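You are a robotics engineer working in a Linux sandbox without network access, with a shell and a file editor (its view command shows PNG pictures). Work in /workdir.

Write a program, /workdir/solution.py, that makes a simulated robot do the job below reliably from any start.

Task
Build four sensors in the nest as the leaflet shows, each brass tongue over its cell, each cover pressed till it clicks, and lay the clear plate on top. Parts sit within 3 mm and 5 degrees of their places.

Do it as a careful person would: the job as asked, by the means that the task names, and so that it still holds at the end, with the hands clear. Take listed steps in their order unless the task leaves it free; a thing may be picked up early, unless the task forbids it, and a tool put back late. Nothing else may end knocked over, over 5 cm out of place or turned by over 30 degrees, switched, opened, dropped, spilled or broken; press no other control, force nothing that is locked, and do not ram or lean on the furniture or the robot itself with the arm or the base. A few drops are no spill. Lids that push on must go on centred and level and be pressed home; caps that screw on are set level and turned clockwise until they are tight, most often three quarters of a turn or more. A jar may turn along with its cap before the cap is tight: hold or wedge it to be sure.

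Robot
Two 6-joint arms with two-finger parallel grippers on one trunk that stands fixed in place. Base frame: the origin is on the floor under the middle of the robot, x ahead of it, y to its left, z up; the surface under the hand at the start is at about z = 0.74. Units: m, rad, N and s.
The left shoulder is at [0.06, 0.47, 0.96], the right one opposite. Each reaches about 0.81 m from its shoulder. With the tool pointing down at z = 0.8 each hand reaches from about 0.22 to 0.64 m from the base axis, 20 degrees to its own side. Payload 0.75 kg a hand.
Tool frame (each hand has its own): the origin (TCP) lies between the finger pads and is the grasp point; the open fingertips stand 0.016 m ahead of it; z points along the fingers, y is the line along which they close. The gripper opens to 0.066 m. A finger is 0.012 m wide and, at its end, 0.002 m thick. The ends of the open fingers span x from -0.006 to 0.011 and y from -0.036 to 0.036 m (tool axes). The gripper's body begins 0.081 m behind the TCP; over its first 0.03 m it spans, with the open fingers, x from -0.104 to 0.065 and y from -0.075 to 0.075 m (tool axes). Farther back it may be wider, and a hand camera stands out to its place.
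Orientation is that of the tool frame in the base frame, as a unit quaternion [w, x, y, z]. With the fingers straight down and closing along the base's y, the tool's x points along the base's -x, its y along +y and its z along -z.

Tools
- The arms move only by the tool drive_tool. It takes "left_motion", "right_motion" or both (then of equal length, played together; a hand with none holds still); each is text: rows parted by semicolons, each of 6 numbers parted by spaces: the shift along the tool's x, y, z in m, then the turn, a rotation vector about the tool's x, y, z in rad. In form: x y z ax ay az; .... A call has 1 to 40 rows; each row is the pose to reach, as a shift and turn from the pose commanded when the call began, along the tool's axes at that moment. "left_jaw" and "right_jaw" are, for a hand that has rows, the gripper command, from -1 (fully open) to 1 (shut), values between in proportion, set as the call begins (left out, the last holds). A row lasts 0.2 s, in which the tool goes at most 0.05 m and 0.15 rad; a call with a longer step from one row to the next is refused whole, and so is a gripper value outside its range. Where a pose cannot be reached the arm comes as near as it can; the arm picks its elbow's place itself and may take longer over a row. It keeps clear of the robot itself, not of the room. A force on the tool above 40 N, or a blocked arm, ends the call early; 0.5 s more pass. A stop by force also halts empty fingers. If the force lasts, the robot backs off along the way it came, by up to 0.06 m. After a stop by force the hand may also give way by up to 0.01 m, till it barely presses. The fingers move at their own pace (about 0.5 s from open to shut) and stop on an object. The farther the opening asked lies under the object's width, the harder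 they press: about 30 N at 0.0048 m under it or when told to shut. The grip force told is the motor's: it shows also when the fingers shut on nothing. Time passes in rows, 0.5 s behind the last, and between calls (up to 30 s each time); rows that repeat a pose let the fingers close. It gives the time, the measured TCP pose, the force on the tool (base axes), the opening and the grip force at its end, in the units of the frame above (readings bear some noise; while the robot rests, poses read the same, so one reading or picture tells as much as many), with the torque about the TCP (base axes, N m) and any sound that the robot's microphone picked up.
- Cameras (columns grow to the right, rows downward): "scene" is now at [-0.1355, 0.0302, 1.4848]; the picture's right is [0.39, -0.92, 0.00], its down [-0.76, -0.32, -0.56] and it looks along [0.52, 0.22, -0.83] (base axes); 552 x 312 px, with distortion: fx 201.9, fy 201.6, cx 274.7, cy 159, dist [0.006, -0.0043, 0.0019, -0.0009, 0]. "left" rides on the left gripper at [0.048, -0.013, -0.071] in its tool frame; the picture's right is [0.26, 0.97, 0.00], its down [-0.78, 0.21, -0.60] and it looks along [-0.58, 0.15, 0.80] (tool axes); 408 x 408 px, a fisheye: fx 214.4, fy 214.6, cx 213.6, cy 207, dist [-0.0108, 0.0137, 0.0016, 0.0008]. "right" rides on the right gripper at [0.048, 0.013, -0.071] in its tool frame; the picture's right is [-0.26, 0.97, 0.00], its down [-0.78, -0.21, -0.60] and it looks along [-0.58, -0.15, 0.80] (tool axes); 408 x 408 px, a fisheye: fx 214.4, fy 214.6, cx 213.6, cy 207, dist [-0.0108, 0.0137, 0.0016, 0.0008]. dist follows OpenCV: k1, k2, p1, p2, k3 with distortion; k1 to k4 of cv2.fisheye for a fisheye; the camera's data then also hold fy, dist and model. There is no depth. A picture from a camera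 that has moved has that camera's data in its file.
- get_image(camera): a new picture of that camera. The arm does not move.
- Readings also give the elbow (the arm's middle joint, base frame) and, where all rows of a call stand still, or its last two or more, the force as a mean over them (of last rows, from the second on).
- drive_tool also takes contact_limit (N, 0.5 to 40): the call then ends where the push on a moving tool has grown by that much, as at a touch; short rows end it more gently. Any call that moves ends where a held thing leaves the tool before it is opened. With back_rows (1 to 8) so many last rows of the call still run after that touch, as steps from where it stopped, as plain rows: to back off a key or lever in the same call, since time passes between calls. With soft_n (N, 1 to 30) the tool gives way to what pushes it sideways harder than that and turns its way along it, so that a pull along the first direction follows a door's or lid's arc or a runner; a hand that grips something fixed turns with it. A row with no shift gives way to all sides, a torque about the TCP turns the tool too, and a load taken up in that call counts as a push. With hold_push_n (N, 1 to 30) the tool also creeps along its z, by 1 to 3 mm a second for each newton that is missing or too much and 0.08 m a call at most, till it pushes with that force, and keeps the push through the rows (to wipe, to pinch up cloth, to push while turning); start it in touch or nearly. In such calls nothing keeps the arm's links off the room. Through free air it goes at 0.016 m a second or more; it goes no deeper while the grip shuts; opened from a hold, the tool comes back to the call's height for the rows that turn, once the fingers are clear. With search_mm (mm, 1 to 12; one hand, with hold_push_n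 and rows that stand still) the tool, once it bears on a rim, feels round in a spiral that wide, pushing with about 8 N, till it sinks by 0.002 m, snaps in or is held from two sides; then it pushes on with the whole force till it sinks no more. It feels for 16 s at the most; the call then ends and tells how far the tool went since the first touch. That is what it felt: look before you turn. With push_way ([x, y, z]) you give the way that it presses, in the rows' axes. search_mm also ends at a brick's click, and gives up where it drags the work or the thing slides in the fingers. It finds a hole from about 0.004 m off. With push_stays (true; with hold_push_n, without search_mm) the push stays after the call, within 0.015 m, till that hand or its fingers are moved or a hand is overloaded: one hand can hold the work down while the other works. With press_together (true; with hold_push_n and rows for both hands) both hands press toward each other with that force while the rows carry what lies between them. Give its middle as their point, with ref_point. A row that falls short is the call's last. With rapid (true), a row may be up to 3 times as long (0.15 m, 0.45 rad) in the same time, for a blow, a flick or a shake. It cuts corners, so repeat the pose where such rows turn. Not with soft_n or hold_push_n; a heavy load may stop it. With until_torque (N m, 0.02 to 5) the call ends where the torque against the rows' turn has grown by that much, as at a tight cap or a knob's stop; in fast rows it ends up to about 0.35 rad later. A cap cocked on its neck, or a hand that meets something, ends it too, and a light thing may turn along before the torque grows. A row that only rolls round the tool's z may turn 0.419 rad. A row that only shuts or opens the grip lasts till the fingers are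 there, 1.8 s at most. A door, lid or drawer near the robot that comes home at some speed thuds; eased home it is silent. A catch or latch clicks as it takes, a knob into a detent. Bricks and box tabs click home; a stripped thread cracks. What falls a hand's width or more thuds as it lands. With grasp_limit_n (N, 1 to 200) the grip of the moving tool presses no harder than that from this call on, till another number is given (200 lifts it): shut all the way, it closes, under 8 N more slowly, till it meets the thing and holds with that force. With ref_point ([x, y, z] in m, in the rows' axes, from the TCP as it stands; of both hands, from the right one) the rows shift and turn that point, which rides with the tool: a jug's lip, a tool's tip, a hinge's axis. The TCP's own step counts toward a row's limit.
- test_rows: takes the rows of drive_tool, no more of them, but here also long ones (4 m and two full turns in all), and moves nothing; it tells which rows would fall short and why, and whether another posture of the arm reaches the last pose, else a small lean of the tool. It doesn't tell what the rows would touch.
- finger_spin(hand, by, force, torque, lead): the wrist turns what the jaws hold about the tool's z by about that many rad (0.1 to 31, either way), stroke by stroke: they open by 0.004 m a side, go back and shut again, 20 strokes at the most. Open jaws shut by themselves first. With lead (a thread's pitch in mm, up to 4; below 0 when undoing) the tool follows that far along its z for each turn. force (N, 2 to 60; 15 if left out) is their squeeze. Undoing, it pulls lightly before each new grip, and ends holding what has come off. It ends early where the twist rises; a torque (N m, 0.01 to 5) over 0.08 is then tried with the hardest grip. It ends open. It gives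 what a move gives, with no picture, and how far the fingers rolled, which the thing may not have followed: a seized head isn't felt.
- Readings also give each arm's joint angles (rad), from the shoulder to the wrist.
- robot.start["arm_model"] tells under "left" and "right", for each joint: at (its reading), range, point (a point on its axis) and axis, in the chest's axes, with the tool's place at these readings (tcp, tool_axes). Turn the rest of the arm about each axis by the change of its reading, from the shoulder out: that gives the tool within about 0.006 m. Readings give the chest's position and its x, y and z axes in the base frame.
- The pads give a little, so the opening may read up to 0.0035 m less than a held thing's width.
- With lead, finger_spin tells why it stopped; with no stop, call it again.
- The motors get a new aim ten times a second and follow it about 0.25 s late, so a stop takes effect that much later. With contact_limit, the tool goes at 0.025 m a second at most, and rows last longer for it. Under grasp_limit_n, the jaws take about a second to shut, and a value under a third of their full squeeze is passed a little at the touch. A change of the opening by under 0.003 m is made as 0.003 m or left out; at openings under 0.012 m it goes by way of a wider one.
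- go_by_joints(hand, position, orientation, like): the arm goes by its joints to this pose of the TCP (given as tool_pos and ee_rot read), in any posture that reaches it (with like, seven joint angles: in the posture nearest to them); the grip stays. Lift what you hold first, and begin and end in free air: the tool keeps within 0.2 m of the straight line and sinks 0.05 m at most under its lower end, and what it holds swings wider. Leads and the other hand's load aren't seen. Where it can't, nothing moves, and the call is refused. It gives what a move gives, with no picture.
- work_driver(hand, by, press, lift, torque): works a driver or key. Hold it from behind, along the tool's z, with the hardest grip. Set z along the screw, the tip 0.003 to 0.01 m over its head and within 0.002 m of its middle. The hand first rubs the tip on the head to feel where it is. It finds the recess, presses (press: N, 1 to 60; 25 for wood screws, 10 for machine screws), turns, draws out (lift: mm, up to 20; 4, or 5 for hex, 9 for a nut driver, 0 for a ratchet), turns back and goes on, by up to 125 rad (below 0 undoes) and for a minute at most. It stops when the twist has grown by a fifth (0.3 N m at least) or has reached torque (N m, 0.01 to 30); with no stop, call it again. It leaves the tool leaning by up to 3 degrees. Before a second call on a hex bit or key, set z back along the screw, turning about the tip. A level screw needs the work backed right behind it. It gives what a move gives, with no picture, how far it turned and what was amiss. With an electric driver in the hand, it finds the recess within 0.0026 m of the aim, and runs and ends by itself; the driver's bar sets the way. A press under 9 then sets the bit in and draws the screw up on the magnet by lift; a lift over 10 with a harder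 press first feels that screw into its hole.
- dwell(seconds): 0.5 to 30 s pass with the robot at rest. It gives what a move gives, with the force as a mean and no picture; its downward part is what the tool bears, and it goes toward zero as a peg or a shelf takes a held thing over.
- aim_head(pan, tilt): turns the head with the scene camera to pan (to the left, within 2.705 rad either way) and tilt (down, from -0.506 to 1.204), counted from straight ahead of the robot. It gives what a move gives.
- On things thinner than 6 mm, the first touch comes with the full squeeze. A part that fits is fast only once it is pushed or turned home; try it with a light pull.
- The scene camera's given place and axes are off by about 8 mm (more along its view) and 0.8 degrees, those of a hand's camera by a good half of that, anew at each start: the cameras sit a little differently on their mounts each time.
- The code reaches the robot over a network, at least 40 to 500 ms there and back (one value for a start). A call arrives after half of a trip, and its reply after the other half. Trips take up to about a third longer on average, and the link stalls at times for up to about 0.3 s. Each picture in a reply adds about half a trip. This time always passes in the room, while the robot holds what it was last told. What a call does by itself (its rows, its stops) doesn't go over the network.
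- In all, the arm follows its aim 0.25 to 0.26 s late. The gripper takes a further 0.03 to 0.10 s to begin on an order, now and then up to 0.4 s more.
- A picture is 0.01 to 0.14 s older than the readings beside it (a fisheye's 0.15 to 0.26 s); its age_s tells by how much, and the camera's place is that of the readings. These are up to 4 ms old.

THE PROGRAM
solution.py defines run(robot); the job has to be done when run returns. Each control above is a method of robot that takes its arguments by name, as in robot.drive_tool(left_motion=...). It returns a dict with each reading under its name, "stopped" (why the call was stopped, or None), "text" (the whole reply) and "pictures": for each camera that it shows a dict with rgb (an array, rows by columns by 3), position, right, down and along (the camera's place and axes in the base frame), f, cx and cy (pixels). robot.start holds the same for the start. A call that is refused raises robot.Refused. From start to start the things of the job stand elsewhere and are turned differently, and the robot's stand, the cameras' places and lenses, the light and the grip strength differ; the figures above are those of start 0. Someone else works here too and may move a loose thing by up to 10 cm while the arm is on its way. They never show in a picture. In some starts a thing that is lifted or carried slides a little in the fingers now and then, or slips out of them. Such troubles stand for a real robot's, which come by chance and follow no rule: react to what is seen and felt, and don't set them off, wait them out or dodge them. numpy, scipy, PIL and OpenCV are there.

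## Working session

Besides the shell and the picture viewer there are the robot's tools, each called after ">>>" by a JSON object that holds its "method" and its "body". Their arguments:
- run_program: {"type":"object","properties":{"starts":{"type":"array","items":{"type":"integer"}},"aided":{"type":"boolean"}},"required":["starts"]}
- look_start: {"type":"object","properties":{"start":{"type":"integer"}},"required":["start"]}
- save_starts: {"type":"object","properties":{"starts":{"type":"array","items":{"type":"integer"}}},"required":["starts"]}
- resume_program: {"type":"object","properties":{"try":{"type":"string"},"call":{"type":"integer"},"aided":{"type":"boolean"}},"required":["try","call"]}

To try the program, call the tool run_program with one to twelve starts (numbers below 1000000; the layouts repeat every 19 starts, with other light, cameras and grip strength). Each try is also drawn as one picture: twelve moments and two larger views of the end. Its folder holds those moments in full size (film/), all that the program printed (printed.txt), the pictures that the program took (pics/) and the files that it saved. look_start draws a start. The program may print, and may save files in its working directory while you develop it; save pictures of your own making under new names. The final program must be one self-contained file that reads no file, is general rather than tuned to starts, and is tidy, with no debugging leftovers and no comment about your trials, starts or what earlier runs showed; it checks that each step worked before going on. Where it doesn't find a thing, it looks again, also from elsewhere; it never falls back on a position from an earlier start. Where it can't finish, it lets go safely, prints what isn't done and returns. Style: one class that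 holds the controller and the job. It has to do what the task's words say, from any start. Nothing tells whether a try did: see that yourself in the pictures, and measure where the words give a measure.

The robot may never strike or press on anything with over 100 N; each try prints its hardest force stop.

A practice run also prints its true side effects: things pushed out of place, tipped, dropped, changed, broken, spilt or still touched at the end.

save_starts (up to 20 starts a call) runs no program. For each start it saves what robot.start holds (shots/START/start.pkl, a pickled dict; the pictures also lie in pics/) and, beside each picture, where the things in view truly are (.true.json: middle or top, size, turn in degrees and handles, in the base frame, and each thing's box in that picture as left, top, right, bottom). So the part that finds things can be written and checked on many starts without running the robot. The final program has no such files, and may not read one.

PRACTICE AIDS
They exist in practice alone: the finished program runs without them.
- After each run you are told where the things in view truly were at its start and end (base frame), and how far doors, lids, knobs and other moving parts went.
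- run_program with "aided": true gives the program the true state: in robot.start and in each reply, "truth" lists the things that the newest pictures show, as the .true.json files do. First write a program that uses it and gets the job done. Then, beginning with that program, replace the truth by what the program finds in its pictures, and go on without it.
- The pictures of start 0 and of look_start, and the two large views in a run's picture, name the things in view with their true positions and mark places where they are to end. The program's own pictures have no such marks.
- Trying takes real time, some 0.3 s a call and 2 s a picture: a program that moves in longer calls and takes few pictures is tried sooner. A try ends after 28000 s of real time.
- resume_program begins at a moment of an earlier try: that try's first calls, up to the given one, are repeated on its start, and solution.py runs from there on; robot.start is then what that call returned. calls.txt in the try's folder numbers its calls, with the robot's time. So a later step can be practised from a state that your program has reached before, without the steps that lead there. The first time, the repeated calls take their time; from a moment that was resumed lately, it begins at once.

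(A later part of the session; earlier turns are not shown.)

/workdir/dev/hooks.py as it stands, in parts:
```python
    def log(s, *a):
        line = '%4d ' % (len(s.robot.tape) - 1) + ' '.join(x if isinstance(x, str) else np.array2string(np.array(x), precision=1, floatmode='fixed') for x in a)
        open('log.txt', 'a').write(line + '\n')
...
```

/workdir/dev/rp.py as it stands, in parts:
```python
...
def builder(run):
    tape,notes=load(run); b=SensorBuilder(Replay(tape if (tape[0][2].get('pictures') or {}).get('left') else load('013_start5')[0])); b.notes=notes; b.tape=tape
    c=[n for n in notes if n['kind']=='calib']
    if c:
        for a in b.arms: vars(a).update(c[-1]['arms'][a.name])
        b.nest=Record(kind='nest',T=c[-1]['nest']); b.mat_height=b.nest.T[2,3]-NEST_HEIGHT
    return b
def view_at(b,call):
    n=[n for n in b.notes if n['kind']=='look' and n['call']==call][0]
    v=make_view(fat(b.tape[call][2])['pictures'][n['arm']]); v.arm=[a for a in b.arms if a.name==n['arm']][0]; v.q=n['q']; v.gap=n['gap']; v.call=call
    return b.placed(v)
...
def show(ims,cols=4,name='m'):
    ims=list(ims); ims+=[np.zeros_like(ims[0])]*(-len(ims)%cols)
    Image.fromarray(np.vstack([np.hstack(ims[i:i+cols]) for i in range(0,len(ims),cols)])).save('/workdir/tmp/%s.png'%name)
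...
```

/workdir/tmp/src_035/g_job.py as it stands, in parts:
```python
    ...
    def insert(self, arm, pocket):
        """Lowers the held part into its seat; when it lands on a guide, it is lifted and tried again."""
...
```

>>> {"method": "run_program", "body": {"starts": [96,99,102,104,106,107,109,111,112,98], "aided": true}}

```text
start 96: the program ran to its end; ended at 1396 s after 773 calls; force stops 0; side effects: none; picture: runs/035_start96/film.png
truly, at the start (base frame, m): sensor nest middle [0.471, 0.002, 0.779], turned 175.0 degrees; sensor shell middle [0.341, 0.287, 0.763], turned -95.0 degrees; button cell middle [0.444, -0.118, 0.761], turned -90.0 degrees; radio module middle [0.303, -0.207, 0.758], turned -179.0 degrees; sensor shell middle [0.34, 0.397, 0.763], turned -148.0 degrees; button cell middle [0.444, -0.176, 0.761], turned -90.0 degrees; radio module middle [0.305, 0.085, 0.755], turned -52.0 degrees; sensor shell middle [0.375, 0.168, 0.763], turned -173.0 degrees; button cell middle [0.444, -0.234, 0.761], turned -90.0 degrees; radio module middle [0.319, -0.275, 0.755], turned 99.0 degrees; sensor shell middle [0.459, 0.276, 0.763], turned -80.0 degrees; button cell middle [0.443, -0.292, 0.761], turned -90.0 degrees; radio module middle [0.429, -0.376, 0.744], turned 95.0 degrees; weight plate middle [0.581, 0.327, 0.776], turned -90.0 degrees; snap cover middle [0.496, -0.209, 0.757], turned -105.0 degrees; snap cover middle [0.521, -0.354, 0.753], turned -180.0 degrees
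truly, at the end (base frame, m): sensor nest middle [0.47, 0.002, 0.779], turned 175.0 degrees; sensor shell middle [0.42, -0.048, 0.777], turned 175.0 degrees; sensor shell middle [0.513, -0.054, 0.777], turned 175.0 degrees; sensor shell middle [0.521, 0.052, 0.777], turned -5.0 degrees; sensor shell middle [0.428, 0.059, 0.777], turned -5.0 degrees; weight plate middle [0.47, 0.002, 0.803], turned 175.0 degrees; snap cover middle [0.421, -0.027, 0.779], turned -5.0 degrees; snap cover middle [0.519, 0.032, 0.779], turned 176.0 degrees; snap cover middle [0.427, 0.039, 0.779], turned 175.0 degrees; snap cover middle [0.515, -0.034, 0.779], turned 176.0 degrees
Four sensors are built and the plate lies on top.
real 1086 s cpu 156

start 99: the program ran to its end; ended at 2104 s after 1004 calls; force stops 0; side effects: none; picture: runs/035_start99/film.png
truly, at the start (base frame, m): sensor nest middle [0.463, 0.036, 0.779], turned -90.0 degrees; sensor shell middle [0.306, -0.06, 0.768], turned -93.0 degrees; button cell middle [0.439, -0.139, 0.761], turned -90.0 degrees; radio module middle [0.591, -0.018, 0.755], turned -79.0 degrees; sensor shell middle [0.318, 0.333, 0.763], turned -177.0 degrees; button cell middle [0.44, -0.197, 0.761], turned -90.0 degrees; radio module middle [0.612, -0.169, 0.755], turned -13.0 degrees; sensor shell middle [0.462, 0.242, 0.763], turned -88.0 degrees; button cell middle [0.44, -0.255, 0.761], turned -90.0 degrees; radio module middle [0.312, -0.275, 0.755], turned 79.0 degrees; sensor shell middle [0.447, 0.453, 0.759], turned 69.0 degrees; button cell middle [0.441, -0.313, 0.761], turned -90.0 degrees; radio module middle [0.37, -0.271, 0.755], turned -169.0 degrees; weight plate middle [0.571, 0.307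, 0.776], turned -90.0 degrees; snap cover middle [0.515, -0.168, 0.757], turned -90.0 degrees; snap cover middle [0.516, -0.278, 0.757], turned -90.0 degrees
truly, at the end (base frame, m): sensor nest middle [0.463, 0.036, 0.779], turned -89.0 degrees; sensor shell middle [0.517, -0.01, 0.777], turned -89.0 degrees; sensor shell middle [0.409, 0.082, 0.777], turned 91.0 degrees; sensor shell middle [0.516, 0.084, 0.777], turned -89.0 degrees; sensor shell middle [0.411, -0.012, 0.777], turned 91.0 degrees; weight plate middle [0.462, 0.037, 0.803], turned 91.0 degrees; snap cover middle [0.495, 0.084, 0.779], turned -90.0 degrees; snap cover middle [0.431, -0.012, 0.779], turned 91.0 degrees; snap cover middle [0.43, 0.083, 0.779], turned -89.0 degrees; snap cover middle [0.497, -0.011, 0.779], turned -90.0 degrees
Setback: right hand out of reach, approached as far as the arm can.
Setback: right hand out of reach, approached as far as the arm can.
Setback: right hand out of reach, approached as far as the arm can.
Setback: right hand out of reach, approached as far as the arm can.
Setback: the module does not sit right.
Setback: stopped in row 27 (right hand): the held thing left the tool.
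Setback: the module does not sit right.
Setback: the module does not sit right.
Setback: the module does not sit right.
Setback: the module does not sit right.
Four sensors are built and the plate lies on top.
real 1476 s cpu 245

start 102: the program ran to its end; ended at 1467 s after 423 calls; force stops 0; side effects: none; picture: runs/035_start102/film.png
truly, at the start (base frame, m): sensor nest middle [0.445, 0.029, 0.779], turned 14.0 degrees; sensor shell middle [0.364, 0.247, 0.763], turned -95.0 degrees; button cell middle [0.44, -0.132, 0.761], turned -91.0 degrees; radio module middle [0.291, -0.162, 0.749], turned -88.0 degrees; sensor shell middle [0.344, 0.349, 0.763], turned 99.0 degrees; button cell middle [0.439, -0.19, 0.761], turned -91.0 degrees; radio module middle [0.317, -0.226, 0.755], turned 112.0 degrees; sensor shell middle [0.467, 0.313, 0.763], turned -66.0 degrees; button cell middle [0.439, -0.248, 0.761], turned -91.0 degrees; radio module middle [0.39, -0.336, 0.755], turned 93.0 degrees; sensor shell middle [0.474, 0.454, 0.76], turned 63.0 degrees; button cell middle [0.438, -0.306, 0.761], turned -91.0 degrees; radio module middle [0.298, -0.292, 0.755], turned -49.0 degrees; weight plate middle [0.579, 0.312, 0.776], turned -91.0 degrees; snap cover middle [0.51, -0.13, 0.757], turned 24.0 degrees; snap cover middle [0.514, -0.273, 0.757], turned -91.0 degrees
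truly, at the end (base frame, m): sensor nest middle [0.446, 0.029, 0.779], turned 14.0 degrees; sensor shell middle [0.388, 0.069, 0.777], turned 14.0 degrees; button cell middle [0.44, -0.132, 0.761], turned -91.0 degrees; radio module middle [0.291, -0.162, 0.749], turned -91.0 degrees; sensor shell middle [0.478, 0.092, 0.777], turned 14.0 degrees; button cell middle [0.439, -0.19, 0.761], turned -91.0 degrees; radio module middle [0.317, -0.226, 0.755], turned 112.0 degrees; sensor shell middle [0.413, 0.177, 0.758], turned 150.0 degrees; button cell middle [0.439, -0.248, 0.761], turned -91.0 degrees; radio module middle [0.39, -0.336, 0.755], turned 93.0 degrees; sensor shell middle [0.413, -0.033, 0.777], turned -166.0 degrees; button cell middle [0.438, -0.306, 0.761], turned -91.0 degrees; radio module middle [0.298, -0.292, 0.755], turned -49.0 degrees; weight plate middle [0.579, 0.312, 0.776], turned -91.0 degrees; snap cover middle [0.51, -0.13, 0.757], turned 24.0 degrees; snap cover middle [0.514, -0.273, 0.757], turned -91.0 degrees
Setback: stopped in row 15 (left hand): the held thing left the tool.
Stopping: a part can't be found or can't be brought to its place.
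Not done: shell in pocket 1, cell in pocket 1, module in pocket 1, cover in pocket 1, cell in pocket 2, cell in pocket 3, cell in pocket 4, module in pocket 2, module in pocket 3, module in pocket 4, cover in pocket 2, cover in pocket 3, cover in pocket 4, plate.
real 1953 s cpu 863

start 104: the program ran to its end; ended at 1304 s after 709 calls; force stops 0; side effects: none; picture: runs/035_start104/film.png
truly, at the start (base frame, m): sensor nest middle [0.397, -0.091, 0.779], turned 177.0 degrees; sensor shell middle [0.354, 0.106, 0.763], turned 74.0 degrees; button cell middle [0.431, -0.222, 0.761], turned -88.0 degrees; radio module middle [0.301, -0.26, 0.755], turned -37.0 degrees; sensor shell middle [0.335, 0.264, 0.763], turned -89.0 degrees; button cell middle [0.433, -0.28, 0.761], turned -88.0 degrees; radio module middle [0.575, -0.17, 0.755], turned -146.0 degrees; sensor shell middle [0.444, 0.215, 0.763], turned 79.0 degrees; button cell middle [0.435, -0.338, 0.761], turned -88.0 degrees; radio module middle [0.525, -0.23, 0.755], turned 71.0 degrees; sensor shell middle [0.342, 0.376, 0.753], turned 12.0 degrees; button cell middle [0.437, -0.396, 0.761], turned -88.0 degrees; radio module middle [0.368, -0.419, 0.755], turned 133.0 degrees; weight plate middle [0.551, 0.227, 0.776], turned -88.0 degrees; snap cover middle [0.303, -0.351, 0.757], turned -86.0 degrees; snap cover middle [0.511, -0.36, 0.757], turned -88.0 degrees
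truly, at the end (base frame, m): sensor nest middle [0.397, -0.091, 0.779], turned 177.0 degrees; sensor shell middle [0.353, -0.035, 0.777], turned -3.0 degrees; sensor shell middle [0.347, -0.142, 0.777], turned 178.0 degrees; sensor shell middle [0.446, -0.039, 0.777], turned -3.0 degrees; sensor shell middle [0.441, -0.146, 0.777], turned 177.0 degrees; weight plate middle [0.396, -0.091, 0.803], turned -2.0 degrees; snap cover middle [0.445, -0.06, 0.779], turned -3.0 degrees; snap cover middle [0.352, -0.055, 0.779], turned 177.0 degrees; snap cover middle [0.348, -0.121, 0.779], turned 178.0 degrees; snap cover middle [0.442, -0.125, 0.779], turned 177.0 degrees
Setback: a module is not where it was.
Four sensors are built and the plate lies on top.
real 1093 s cpu 173

start 106: the program ran to its end; ended at 1122 s after 325 calls; force stops 0; side effects: none; picture: runs/035_start106/film.png
truly, at the start (base frame, m): sensor nest middle [0.445, 0.018, 0.779], turned -3.0 degrees; sensor shell middle [0.346, 0.196, 0.763], turned -107.0 degrees; button cell middle [0.436, -0.14, 0.761], turned -90.0 degrees; radio module middle [0.309, -0.257, 0.755], turned -79.0 degrees; sensor shell middle [0.354, 0.35, 0.763], turned -91.0 degrees; button cell middle [0.436, -0.198, 0.761], turned -90.0 degrees; radio module middle [0.445, -0.367, 0.755], turned 73.0 degrees; sensor shell middle [0.463, 0.225, 0.763], turned 169.0 degrees; button cell middle [0.436, -0.256, 0.761], turned -90.0 degrees; radio module middle [0.309, -0.19, 0.755], turned -178.0 degrees; sensor shell middle [0.422, 0.441, 0.762], turned 86.0 degrees; button cell middle [0.436, -0.314, 0.761], turned -90.0 degrees; radio module middle [0.362, -0.251, 0.755], turned -13.0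 degrees; weight plate middle [0.569, 0.306, 0.776], turned -90.0 degrees; snap cover middle [0.511, -0.169, 0.757], turned -90.0 degrees; snap cover middle [0.511, -0.279, 0.757], turned -90.0 degrees
truly, at the end (base frame, m): sensor nest middle [0.445, 0.018, 0.779], turned -3.0 degrees; sensor shell middle [0.346, 0.196, 0.763], turned -107.0 degrees; button cell middle [0.436, -0.14, 0.761], turned -90.0 degrees; radio module middle [0.309, -0.257, 0.755], turned -79.0 degrees; sensor shell middle [0.354, 0.35, 0.763], turned -91.0 degrees; button cell middle [0.436, -0.198, 0.761], turned -90.0 degrees; radio module middle [0.445, -0.367, 0.755], turned 73.0 degrees; sensor shell middle [0.463, 0.225, 0.763], turned 169.0 degrees; button cell middle [0.436, -0.256, 0.761], turned -90.0 degrees; radio module middle [0.309, -0.19, 0.755], turned -178.0 degrees; sensor shell middle [0.422, 0.441, 0.762], turned 86.0 degrees; button cell middle [0.436, -0.314, 0.761], turned -90.0 degrees; radio module middle [0.362, -0.251, 0.755], turned -13.0 degrees; weight plate middle [0.569, 0.306, 0.776], turned -90.0 degrees; snap cover middle [0.511, -0.169, 0.757], turned -90.0 degrees; snap cover middle [0.511, -0.279, 0.757], turned -90.0 degrees
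Stopping: a part can't be found or can't be brought to its place.
Not done: shell in pocket 1, shell in pocket 2, shell in pocket 3, shell in pocket 4, cell in pocket 1, module in pocket 1, cover in pocket 1, cell in pocket 2, cell in pocket 3, cell in pocket 4, module in pocket 2, module in pocket 3, module in pocket 4, cover in pocket 2, cover in pocket 3, cover in pocket 4, plate.
real 1765 s cpu 788

start 107: the program ran to its end; ended at 1461 s after 706 calls; force stops 0; side effects: none; picture: runs/035_start107/film.png
truly, at the start (base frame, m): sensor nest middle [0.449, 0.075, 0.779], turned 92.0 degrees; sensor shell middle [0.353, 0.258, 0.763], turned -93.0 degrees; button cell middle [0.44, -0.118, 0.761], turned -89.0 degrees; radio module middle [0.301, 0.005, 0.755], turned 44.0 degrees; sensor shell middle [0.35, 0.369, 0.763], turned -90.0 degrees; button cell middle [0.442, -0.176, 0.761], turned -89.0 degrees; radio module middle [0.336, -0.225, 0.755], turned -92.0 degrees; sensor shell middle [0.454, 0.281, 0.763], turned 179.0 degrees; button cell middle [0.443, -0.234, 0.761], turned -89.0 degrees; radio module middle [0.378, -0.095, 0.755], turned 129.0 degrees; sensor shell middle [0.453, 0.388, 0.763], turned -176.0 degrees; button cell middle [0.444, -0.292, 0.761], turned -89.0 degrees; radio module middle [0.323, -0.322, 0.755], turned -146.0 degrees; weight plate middle [0.566, 0.329, 0.776], turned -89.0 degrees; snap cover middle [0.521, -0.132, 0.757], turned 128.0 degrees; snap cover middle [0.518, -0.257, 0.757], turned -89.0 degrees
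truly, at the end (base frame, m): sensor nest middle [0.449, 0.075, 0.779], turned 92.0 degrees; sensor shell middle [0.5, 0.124, 0.777], turned -88.0 degrees; sensor shell middle [0.504, 0.03, 0.777], turned -88.0 degrees; sensor shell middle [0.397, 0.026, 0.777], turned 92.0 degrees; sensor shell middle [0.394, 0.12, 0.777], turned 92.0 degrees; weight plate middle [0.449, 0.074, 0.803], turned 92.0 degrees; snap cover middle [0.484, 0.029, 0.779], turned -88.0 degrees; snap cover middle [0.418, 0.027, 0.779], turned 92.0 degrees; snap cover middle [0.48, 0.123, 0.779], turned 92.0 degrees; snap cover middle [0.415, 0.121, 0.779], turned -87.0 degrees
Setback: the cover needs another grip.
Four sensors are built and the plate lies on top.
real 1094 s cpu 147

start 109: the program ran to its end; ended at 1265 s after 666 calls; force stops 0; side effects: none; picture: runs/035_start109/film.png
truly, at the start (base frame, m): sensor nest middle [0.46, -0.064, 0.779], turned -91.0 degrees; sensor shell middle [0.336, 0.194, 0.763], turned -70.0 degrees; button cell middle [0.433, -0.239, 0.761], turned -91.0 degrees; radio module middle [0.294, -0.254, 0.755], turned -29.0 degrees; sensor shell middle [0.322, 0.024, 0.763], turned -95.0 degrees; button cell middle [0.432, -0.297, 0.761], turned -91.0 degrees; radio module middle [0.297, -0.309, 0.755], turned 0.0 degrees; sensor shell middle [0.441, 0.137, 0.763], turned -14.0 degrees; button cell middle [0.432, -0.355, 0.761], turned -91.0 degrees; radio module middle [0.387, -0.319, 0.755], turned -175.0 degrees; sensor shell middle [0.466, 0.299, 0.763], turned 144.0 degrees; button cell middle [0.431, -0.413, 0.761], turned -91.0 degrees; radio module middle [0.35, -0.166, 0.755], turned -91.0 degrees; weight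 plate middle [0.572, 0.205, 0.776], turned -91.0 degrees; snap cover middle [0.329, -0.459, 0.757], turned 8.0 degrees; snap cover middle [0.507, -0.38, 0.757], turned -91.0 degrees
truly, at the end (base frame, m): sensor nest middle [0.46, -0.064, 0.779], turned -91.0 degrees; sensor shell middle [0.406, -0.017, 0.777], turned 89.0 degrees; sensor shell middle [0.512, -0.111, 0.777], turned -91.0 degrees; sensor shell middle [0.514, -0.018, 0.777], turned -91.0 degrees; sensor shell middle [0.406, -0.111, 0.777], turned 90.0 degrees; weight plate middle [0.459, -0.063, 0.803], turned -90.0 degrees; snap cover middle [0.493, -0.017, 0.779], turned -90.0 degrees; snap cover middle [0.492, -0.111, 0.779], turned -91.0 degrees; snap cover middle [0.426, -0.111, 0.779], turned 90.0 degrees; snap cover middle [0.427, -0.018, 0.779], turned -91.0 degrees
Four sensors are built and the plate lies on top.
real 990 s cpu 137

start 111: the program ran to its end; ended at 1510 s after 750 calls; force stops 0; side effects: none; picture: runs/035_start111/film.png
truly, at the start (base frame, m): sensor nest middle [0.457, -0.057, 0.779], turned -90.0 degrees; sensor shell middle [0.333, 0.133, 0.763], turned -28.0 degrees; button cell middle [0.433, -0.232, 0.761], turned -90.0 degrees; radio module middle [0.454, -0.465, 0.75], turned 6.0 degrees; sensor shell middle [0.321, 0.333, 0.763], turned 97.0 degrees; button cell middle [0.433, -0.29, 0.761], turned -90.0 degrees; radio module middle [0.329, -0.257, 0.755], turned 152.0 degrees; sensor shell middle [0.455, 0.141, 0.763], turned -21.0 degrees; button cell middle [0.433, -0.348, 0.761], turned -90.0 degrees; radio module middle [0.36, -0.428, 0.755], turned 50.0 degrees; sensor shell middle [0.451, 0.287, 0.763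], turned 111.0 degrees; button cell middle [0.434, -0.406, 0.761], turned -90.0 degrees; radio module middle [0.294, -0.385, 0.755], turned 11.0 degrees; weight plate middle [0.565, 0.214, 0.776], turned -90.0 degrees; snap cover middle [0.508, -0.261, 0.757], turned -90.0 degrees; snap cover middle [0.508, -0.371, 0.757], turned -90.0 degrees
truly, at the end (base frame, m): sensor nest middle [0.456, -0.056, 0.779], turned -90.0 degrees; sensor shell middle [0.403, -0.01, 0.777], turned 90.0 degrees; sensor shell middle [0.403, -0.103, 0.777], turned 90.0 degrees; sensor shell middle [0.509, -0.103, 0.777], turned -90.0 degrees; sensor shell middle [0.51, -0.009, 0.777], turned -90.0 degrees; weight plate middle [0.456, -0.055, 0.803], turned -90.0 degrees; snap cover middle [0.489, -0.009, 0.779], turned 90.0 degrees; snap cover middle [0.424, -0.103, 0.779], turned -90.0 degrees; snap cover middle [0.424, -0.01, 0.779], turned 90.0 degrees; snap cover middle [0.489, -0.103, 0.779], turned -90.0 degrees
Setback: stopped in row 5 (left hand): the held thing left the tool.
Setback: stopped in row 6 (right hand): the held thing left the tool.
Four sensors are built and the plate lies on top.
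real 1166 s cpu 196

start 112: the program ran to its end; ended at 1681 s after 790 calls; force stops 0; side effects: none; picture: runs/035_start112/film.png
truly, at the start (base frame, m): sensor nest middle [0.465, 0.04, 0.779], turned -90.0 degrees; sensor shell middle [0.36, 0.244, 0.763], turned -94.0 degrees; button cell middle [0.44, -0.135, 0.761], turned -90.0 degrees; radio module middle [0.441, 0.197, 0.755], turned 0.0 degrees; sensor shell middle [0.35, 0.414, 0.763], turned 141.0 degrees; button cell middle [0.44, -0.193, 0.761], turned -90.0 degrees; radio module middle [0.332, -0.068, 0.755], turned 152.0 degrees; sensor shell middle [0.317, 0.072, 0.763], turned -172.0 degrees; button cell middle [0.44, -0.251, 0.761], turned -90.0 degrees; radio module middle [0.316, -0.363, 0.755], turned 130.0 degrees; sensor shell middle [0.465, 0.357, 0.763], turned -85.0 degrees; button cell middle [0.44, -0.309, 0.761], turned -90.0 degrees; radio module middle [0.315, -0.184, 0.755], turned -105.0 degrees; weight plate middle [0.575, 0.31, 0.776], turned -90.0 degrees; snap cover middle [0.515, -0.165, 0.757], turned -90.0 degrees; snap cover middle [0.515, -0.275, 0.757], turned -90.0 degrees
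truly, at the end (base frame, m): sensor nest middle [0.465, 0.04, 0.779], turned -90.0 degrees; sensor shell middle [0.412, -0.007, 0.777], turned 90.0 degrees; sensor shell middle [0.412, 0.088, 0.777], turned 90.0 degrees; sensor shell middle [0.518, 0.087, 0.777], turned -90.0 degrees; sensor shell middle [0.518, -0.007, 0.777], turned -90.0 degrees; weight plate middle [0.464, 0.041, 0.803], turned 90.0 degrees; snap cover middle [0.498, 0.087, 0.779], turned 89.0 degrees; snap cover middle [0.432, -0.007, 0.779], turned 90.0 degrees; snap cover middle [0.432, 0.087, 0.779], turned -91.0 degrees; snap cover middle [0.498, -0.007, 0.779], turned -91.0 degrees
Four sensors are built and the plate lies on top.
real 1171 s cpu 148

start 98: the program ran to its end; ended at 2110 s after 821 calls; force stops 0; side effects: none; picture: runs/035_start98/film.png
truly, at the start (base frame, m): sensor nest middle [0.465, 0.04, 0.779], turned -90.0 degrees; sensor shell middle [0.331, 0.251, 0.763], turned -94.0 degrees; button cell middle [0.44, -0.135, 0.761], turned -90.0 degrees; sensor shell middle [0.333, 0.35, 0.763], turned -171.0 degrees; button cell middle [0.44, -0.193, 0.761], turned -90.0 degrees; radio module middle [0.298, 0.097, 0.755], turned 138.0 degrees; sensor shell middle [0.465, 0.246, 0.763], turned -88.0 degrees; button cell middle [0.44, -0.251, 0.761], turned -90.0 degrees; radio module middle [0.342, -0.358, 0.755], turned -9.0 degrees; sensor shell middle [0.465, 0.357, 0.763], turned -85.0 degrees; button cell middle [0.44, -0.309, 0.761], turned -90.0 degrees; radio module middle [0.469, -0.368, 0.75], turned 23.0 degrees; weight plate middle [0.575, 0.31, 0.776], turned -90.0 degrees; snap cover middle [0.313, -0.031, 0.757],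 turned 176.0 degrees; snap cover middle [0.515, -0.275, 0.757], turned -90.0 degrees; snap cover middle [0.61, -0.129, 0.757], turned 108.0 degrees
truly, at the end (base frame, m): sensor nest middle [0.465, 0.04, 0.779], turned -90.0 degrees; sensor shell middle [0.411, -0.006, 0.777], turned 90.0 degrees; button cell middle [0.432, -0.023, 0.777], turned 64.0 degrees; sensor shell middle [0.411, 0.086, 0.777], turned 90.0 degrees; button cell middle [0.431, 0.069, 0.777], turned 175.0 degrees; radio module middle [0.432, 0.094, 0.779], turned 90.0 degrees; sensor shell middle [0.518, -0.006, 0.777], turned -90.0 degrees; radio module middle [0.497, -0.013, 0.779], turned -90.0 degrees; sensor shell middle [0.518, 0.087, 0.777], turned -90.0 degrees; radio module middle [0.258, -0.519, 0.744], turned 74.0 degrees; weight plate middle [0.575, 0.31, 0.776], turned -90.0 degrees; snap cover middle [0.497, 0.087, 0.779], turned 90.0 degrees; snap cover middle [0.515, -0.275, 0.757], turned -90.0 degrees; snap cover middle [0.61, -0.129, 0.757], turned 108.0 degrees; snap cover middle [0.585, -0.275, 0.757], turned -90.0 degrees
Setback: the grip on a module missed.
Stopping: a part can't be found or can't be brought to its place.
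Not done: module in pocket 4, cover in pocket 2, cover in pocket 3, cover in pocket 4, plate.
real 1811 s cpu 567
```

```bash
cd /workdir; grep -vE "^ *[0-9]+ (TEXT|home|held|nest|shell|DOWN)" runs/035_start106/log.txt | head -60
```

```text
   0 ANCHOR left
   1 ANCHOR right
  16 mount left score 0.75 [-5.7  3.6  5.0 -5.4 -4.7 -4.2]
  31 mount right score 0.75 [-0.2  0.9 -3.3 -6.3 -3.6 -8.3]
  67 mount left score 0.75 [ 0.0 -0.0 -0.0 -0.3  0.1 -0.5]
  82 mount right score 0.77 [-0.0  0.0  0.0  0.8 -0.1  0.7]
 104 calib rms 0.73 [3 7] nest [447.5  14.6 767.4] -4.0
 104 FOUND plate [ 287.2 -119.5  775.0] yaw 89 slope 51
 104 FOUND cover [ 510.6 -173.3  753.2] yaw 89 slope 0
 104 FOUND cover [ 508.8 -283.2  753.4] yaw 89 slope 0
 104 FOUND cover [ 580.7 -285.1  753.1] yaw 89 slope 0
 104 FOUND cover [ 596.9 -133.7  753.4] yaw 11 slope 0
 104 FOUND module [ 366.1 -255.3  753.9] yaw -14 slope 0
 104 FOUND module [ 307.3 -264.6  754.7] yaw -80 slope 0
 104 FOUND module [ 444.2 -361.2  754.7] yaw 71 slope 0
 104 FOUND cell [ 433.6 -316.3  766.8] yaw 0 slope 0
 104 FOUND cell [ 434.6 -144.1  761.9] yaw -1 slope 0
 104 FOUND cell [ 432.6 -258.6  765.7] yaw 0 slope 0
 104 FOUND cell [ 433.8 -200.7  766.0] yaw 0 slope 0
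 104 SEEK module [280.3  29.8 738.1]
 113 FOUND module [ 303.0 -196.4  748.0] yaw 179 slope 1
 113 SEEK shell [ 509.3 -283.5  760.7]
 122 RESURVEY
 152 FOUND plate [ 297.6 -348.4  783.8] yaw 88 slope 44
 152 FOUND cover [ 579.7 -282.8  754.2] yaw 89 slope 0
 152 FOUND cover [ 510.3 -174.5  752.0] yaw 89 slope 1
 152 FOUND cover [ 595.9 -133.6  753.0] yaw 11 slope 0
 152 FOUND cover [ 508.9 -283.0  753.8] yaw 89 slope 0
 152 FOUND module [ 366.3 -254.2  755.0] yaw -13 slope 0
 152 FOUND module [ 443.4 -362.5  756.0] yaw 71 slope 0
 152 FOUND module [ 301.6 -190.5  755.6] yaw -178 slope 0
 152 FOUND cell [ 434.8 -200.6  763.4] yaw 1 slope 0
 152 FOUND cell [ 436.2 -142.4  764.5] yaw 0 slope 0
 152 FOUND cell [ 434.1 -258.6  763.9] yaw -1 slope 0
 152 FOUND cell [ 433.2 -316.5  764.5] yaw -1 slope 0
 160 SEEK shell [ 510.1 -174.3  758.7]
 168 RESURVEY
 198 FOUND cover [ 596.6 -131.9  752.4] yaw 11 slope 0
 198 FOUND cover [ 511.0 -173.0  752.6] yaw 89 slope 0
 198 FOUND cover [ 581.0 -283.7  753.9] yaw 89 slope 1
 198 FOUND cover [ 508.9 -284.3  753.4] yaw 89 slope 0
 198 FOUND module [ 300.3 -190.6  754.0] yaw -178 slope 0
 198 FOUND module [ 443.6 -362.8  755.5] yaw 71 slope 0
 198 FOUND module [ 307.6 -264.8  755.6] yaw -80 slope 0
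 198 FOUND module [ 366.4 -254.8  754.4] yaw -13 slope 0
 198 FOUND cell [ 432.9 -258.5  764.5] yaw 0 slope 0
 198 FOUND cell [ 435.3 -143.6  765.1] yaw 1 slope 0
 198 FOUND cell [ 433.9 -201.0  765.4] yaw -1 slope 0
 198 FOUND cell [ 433.6 -316.5  763.2] yaw 2 slope 0
 206 SEEK shell [ 594.8 -132.7  761.0]
 214 SEEK plate [ 255.0 -113.4  754.8]
 222 FOUND plate [332.3 148.2 783.4] yaw 163 slope 55
 222 RESURVEY
 252 FOUND plate [288.5 -74.4 775.4] yaw 89 slope 51
 252 FOUND cover [ 511.1 -172.1  752.9] yaw 89 slope 0
 252 FOUND cover [ 596.4 -132.0  753.0] yaw 11 slope 0
 252 FOUND cover [ 509.8 -281.7  754.0] yaw 89 slope 0
 252 FOUND cover [ 579.8 -287.1  753.0] yaw 89 slope 0
 252 FOUND module [ 443.7 -362.0  754.1] yaw 72 slope 0
 252 FOUND module [ 366.3 -255.5  754.1] yaw -14 slope 0
```

View /workdir/runs/035_start106/film.png

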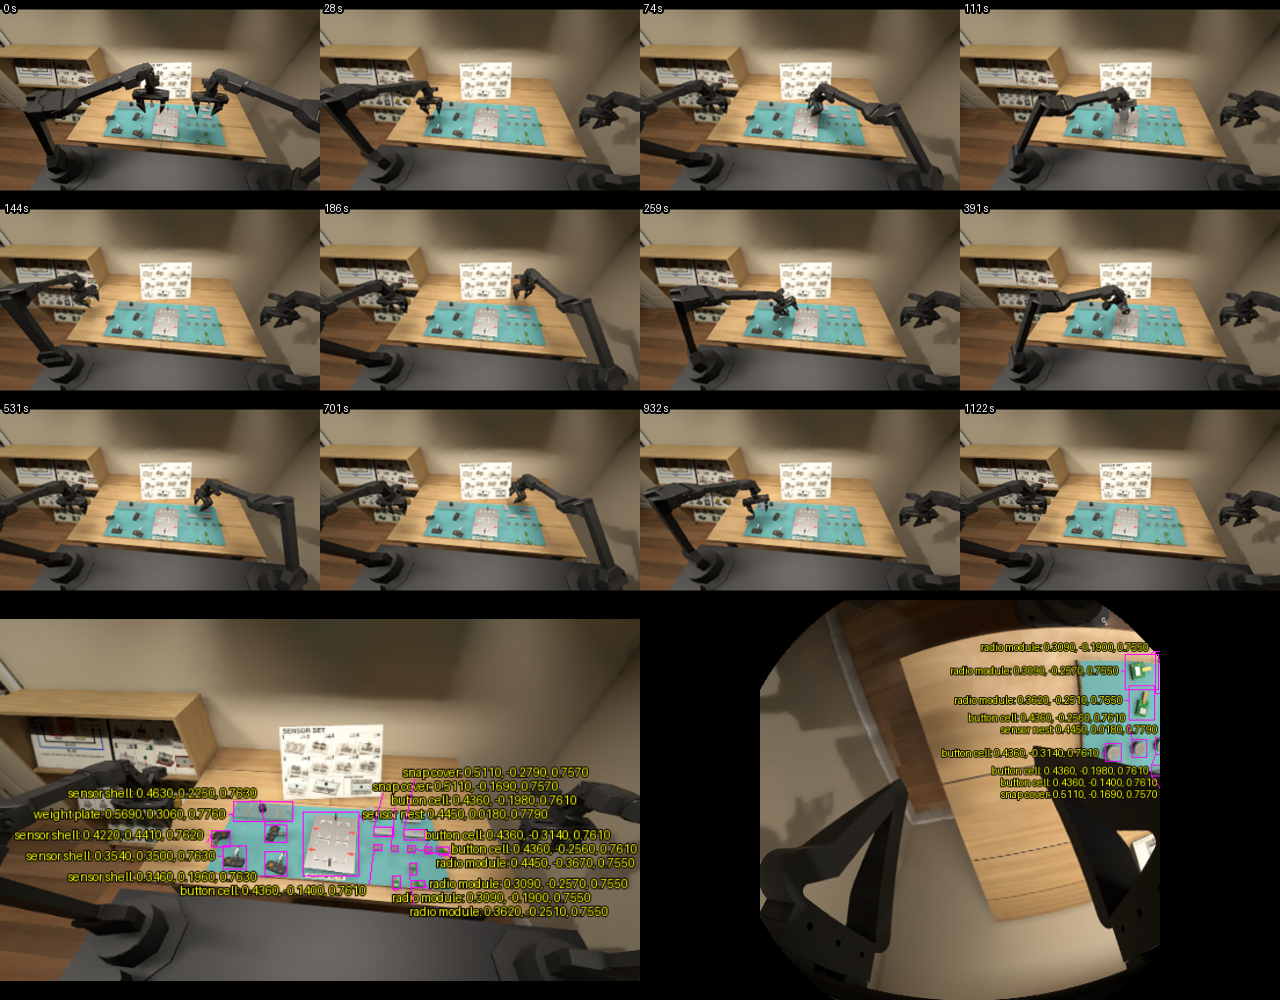

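```bash
cd /workdir; cat > tmp/t.py <<'EOF'
import sys; sys.path.insert(0,'/workdir/dev')
from rp import *
b=builder('035_start106'); V=[view_at(b,n['call']) for n in b.notes if n['kind']=='look' and n['call']<=104]
PAL=np.array([[0,200,200],[200,150,80],[0,160,0],[255,220,0],[150,150,150],[0,0,0],[255,255,255]],np.uint8)
S=[V[0],V[1],V[2],V[9]]
show([v.rgb[::-1,::-1] for v in S]+[PAL[v.colours][::-1,::-1] for v in S],4)
for v in S:
    smooth = cv2.GaussianBlur(v.rgb.astype(np.float32), (0, 0), 0.8) + 6
    hue, light = np.log(smooth[..., ::2] / smooth[..., 1:2]), smooth[..., 1]
    teal = (hue[..., 0] < -0.25) & (hue[..., 1] - hue[..., 0] > 0.25) & (light > 50)
    print(v.arm.name,teal.sum(),np.median(hue[teal],0),np.median(light[teal]))
EOF
python3 tmp/t.py
```

```text
left 0 [nan nan] nan
left 0 [nan nan] nan
left 0 [nan nan] nan
right 30814 [-0.4279 -0.0358] 173.59186
numpy/_core/fromnumeric.py:3860: RuntimeWarning: Mean of empty slice.
  return _methods._mean(a, axis=axis, dtype=dtype,
numpy/_core/_methods.py:136: RuntimeWarning: invalid value encountered in divide
  ret = um.true_divide(
numpy/_core/_methods.py:144: RuntimeWarning: invalid value encountered in divide
  ret = ret.dtype.type(ret / rcount)
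```

View /workdir/tmp/m.png

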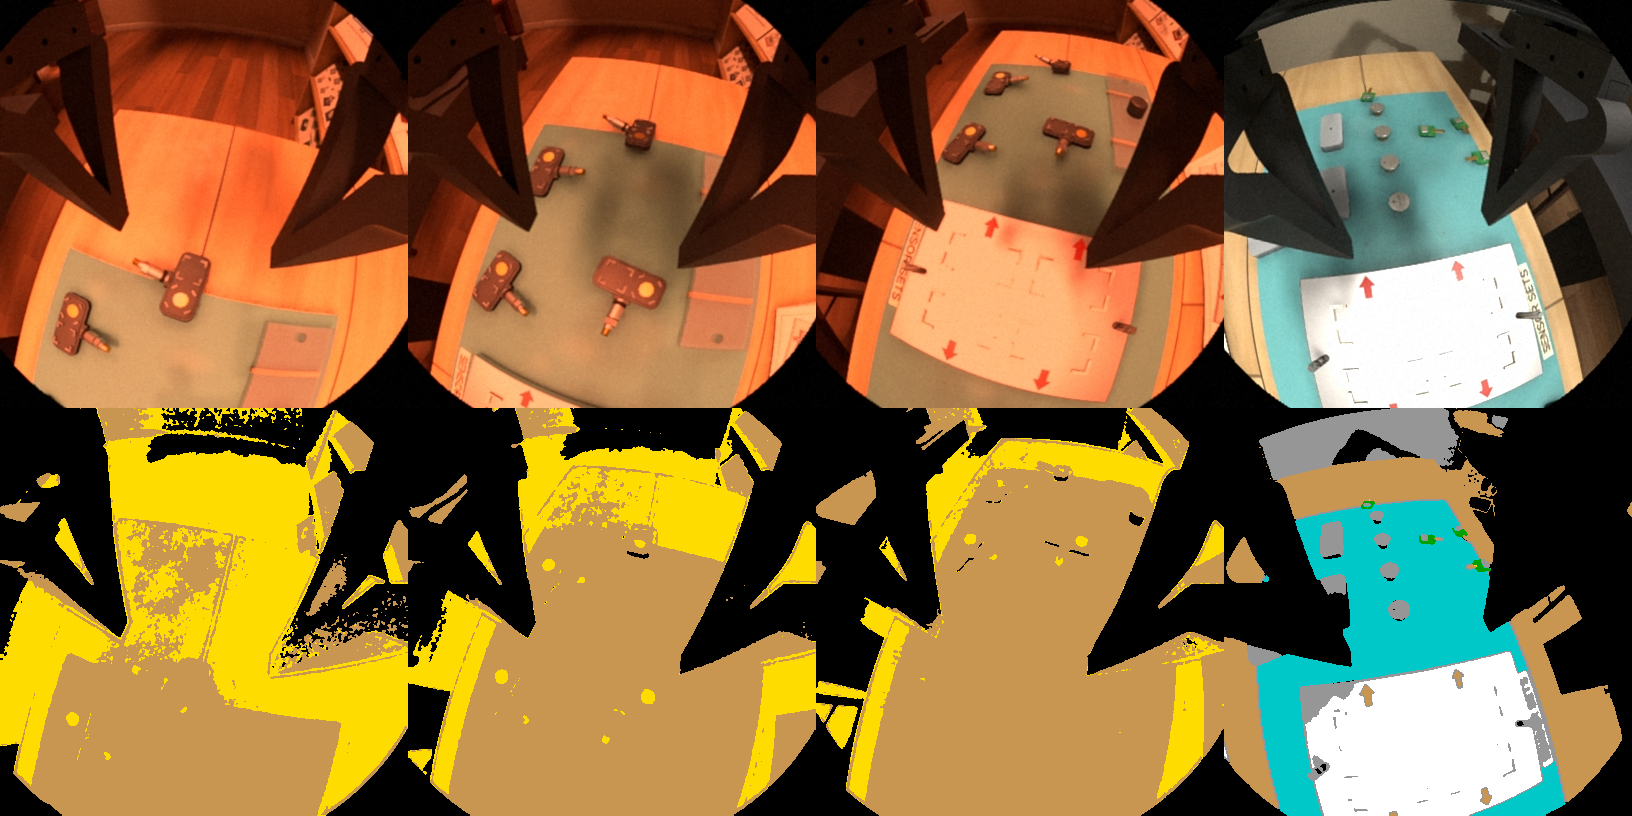

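>>> {"method": "save_starts", "body": {"starts": [1000,1001,1002,1003,1004,1005,1006,1007,1008,1009,1010,1011,1012,1013,1014,1015,1016,1017,1018,106]}}

```text
shots/1000: start.pkl, pics/000_scene.true.json, pics/000_right.true.json, pics/000_left.true.json
shots/1001: start.pkl, pics/000_scene.true.json, pics/000_right.true.json, pics/000_left.true.json
shots/1002: start.pkl, pics/000_scene.true.json, pics/000_right.true.json, pics/000_left.true.json
shots/1003: start.pkl, pics/000_scene.true.json, pics/000_right.true.json, pics/000_left.true.json
shots/1004: start.pkl, pics/000_scene.true.json, pics/000_right.true.json, pics/000_left.true.json
shots/1005: start.pkl, pics/000_scene.true.json, pics/000_right.true.json, pics/000_left.true.json
shots/1006: start.pkl, pics/000_scene.true.json, pics/000_right.true.json, pics/000_left.true.json
shots/1007: start.pkl, pics/000_scene.true.json, pics/000_right.true.json, pics/000_left.true.json
shots/1008: start.pkl, pics/000_scene.true.json, pics/000_right.true.json, pics/000_left.true.json
shots/1009: start.pkl, pics/000_scene.true.json, pics/000_right.true.json, pics/000_left.true.json
shots/1010: start.pkl, pics/000_scene.true.json, pics/000_right.true.json, pics/000_left.true.json
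shots/1011: start.pkl, pics/000_scene.true.json, pics/000_right.true.json, pics/000_left.true.json
shots/1012: start.pkl, pics/000_scene.true.json, pics/000_right.true.json, pics/000_left.true.json
shots/1013: start.pkl, pics/000_scene.true.json, pics/000_right.true.json, pics/000_left.true.json
shots/1014: start.pkl, pics/000_scene.true.json, pics/000_right.true.json, pics/000_left.true.json
shots/1015: start.pkl, pics/000_scene.true.json, pics/000_right.true.json, pics/000_left.true.json
shots/1016: start.pkl, pics/000_scene.true.json, pics/000_right.true.json, pics/000_left.true.json
shots/1017: start.pkl, pics/000_scene.true.json, pics/000_right.true.json, pics/000_left.true.json
shots/1018: start.pkl, pics/000_scene.true.json, pics/000_right.true.json, pics/000_left.true.json
shots/106: start.pkl, pics/000_scene.true.json, pics/000_right.true.json, pics/000_left.true.json
```

>>> {"method": "save_starts", "body": {"starts": [1020,1021,1022,1023,1024,1025,1026,1027,1028,1029,1030,1031,1032,1033,1034,1035,1036,1037,1038,1039]}}

```text
shots/1020: start.pkl, pics/000_scene.true.json, pics/000_right.true.json, pics/000_left.true.json
shots/1021: start.pkl, pics/000_scene.true.json, pics/000_right.true.json, pics/000_left.true.json
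shots/1022: start.pkl, pics/000_scene.true.json, pics/000_right.true.json, pics/000_left.true.json
shots/1023: start.pkl, pics/000_scene.true.json, pics/000_right.true.json, pics/000_left.true.json
shots/1024: start.pkl, pics/000_scene.true.json, pics/000_right.true.json, pics/000_left.true.json
shots/1025: start.pkl, pics/000_scene.true.json, pics/000_right.true.json, pics/000_left.true.json
shots/1026: start.pkl, pics/000_scene.true.json, pics/000_right.true.json, pics/000_left.true.json
shots/1027: start.pkl, pics/000_scene.true.json, pics/000_right.true.json, pics/000_left.true.json
shots/1028: start.pkl, pics/000_scene.true.json, pics/000_right.true.json, pics/000_left.true.json
shots/1029: start.pkl, pics/000_scene.true.json, pics/000_right.true.json, pics/000_left.true.json
shots/1030: start.pkl, pics/000_scene.true.json, pics/000_right.true.json, pics/000_left.true.json
shots/1031: start.pkl, pics/000_scene.true.json, pics/000_right.true.json, pics/000_left.true.json
shots/1032: start.pkl, pics/000_scene.true.json, pics/000_right.true.json, pics/000_left.true.json
shots/1033: start.pkl, pics/000_scene.true.json, pics/000_right.true.json, pics/000_left.true.json
shots/1034: start.pkl, pics/000_scene.true.json, pics/000_right.true.json, pics/000_left.true.json
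shots/1035: start.pkl, pics/000_scene.true.json, pics/000_right.true.json, pics/000_left.true.json
shots/1036: start.pkl, pics/000_scene.true.json, pics/000_right.true.json, pics/000_left.true.json
shots/1037: start.pkl, pics/000_scene.true.json, pics/000_right.true.json, pics/000_left.true.json
shots/1038: start.pkl, pics/000_scene.true.json, pics/000_right.true.json, pics/000_left.true.json
shots/1039: start.pkl, pics/000_scene.true.json, pics/000_right.true.json, pics/000_left.true.json
```

>>> {"method": "save_starts", "body": {"starts": [1040,1041,1042,1043,1044,1045,1046,1047,1048,1049,1050,1051,1052,1053,1054,1055,1056,1057,1058,1059]}}

```text
shots/1040: start.pkl, pics/000_scene.true.json, pics/000_right.true.json, pics/000_left.true.json
shots/1041: start.pkl, pics/000_scene.true.json, pics/000_right.true.json, pics/000_left.true.json
shots/1042: start.pkl, pics/000_scene.true.json, pics/000_right.true.json, pics/000_left.true.json
shots/1043: start.pkl, pics/000_scene.true.json, pics/000_right.true.json, pics/000_left.true.json
shots/1044: start.pkl, pics/000_scene.true.json, pics/000_right.true.json, pics/000_left.true.json
shots/1045: start.pkl, pics/000_scene.true.json, pics/000_right.true.json, pics/000_left.true.json
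shots/1046: start.pkl, pics/000_scene.true.json, pics/000_right.true.json, pics/000_left.true.json
shots/1047: start.pkl, pics/000_scene.true.json, pics/000_right.true.json, pics/000_left.true.json
shots/1048: start.pkl, pics/000_scene.true.json, pics/000_right.true.json, pics/000_left.true.json
shots/1049: start.pkl, pics/000_scene.true.json, pics/000_right.true.json, pics/000_left.true.json
shots/1050: start.pkl, pics/000_scene.true.json, pics/000_right.true.json, pics/000_left.true.json
shots/1051: start.pkl, pics/000_scene.true.json, pics/000_right.true.json, pics/000_left.true.json
shots/1052: start.pkl, pics/000_scene.true.json, pics/000_right.true.json, pics/000_left.true.json
shots/1053: start.pkl, pics/000_scene.true.json, pics/000_right.true.json, pics/000_left.true.json
shots/1054: start.pkl, pics/000_scene.true.json, pics/000_right.true.json, pics/000_left.true.json
shots/1055: start.pkl, pics/000_scene.true.json, pics/000_right.true.json, pics/000_left.true.json
shots/1056: start.pkl, pics/000_scene.true.json, pics/000_right.true.json, pics/000_left.true.json
shots/1057: start.pkl, pics/000_scene.true.json, pics/000_right.true.json, pics/000_left.true.json
shots/1058: start.pkl, pics/000_scene.true.json, pics/000_right.true.json, pics/000_left.true.json
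shots/1059: start.pkl, pics/000_scene.true.json, pics/000_right.true.json, pics/000_left.true.json
```

```bash
cd /workdir; cat > tmp/t.py <<'EOF'
import sys; sys.path.insert(0,'/workdir/dev')
from rp import *
import os
ims=[]
for s in sorted(int(d) for d in os.listdir('shots')):
    if s<100: continue
    for c in('left','right'):
        im=cv2.resize(np.array(Image.open('shots/%d/pics/000_%s.png'%(s,c)).convert('RGB'))[::-1,::-1],(110,110),interpolation=cv2.INTER_AREA); cv2.putText(im,'%d%s'%(s,c[0]),(2,10),0,.35,(255,255,0),1); ims.append(im)
show(ims,14)
EOF
python3 tmp/t.py
```

```text
(no output)
```

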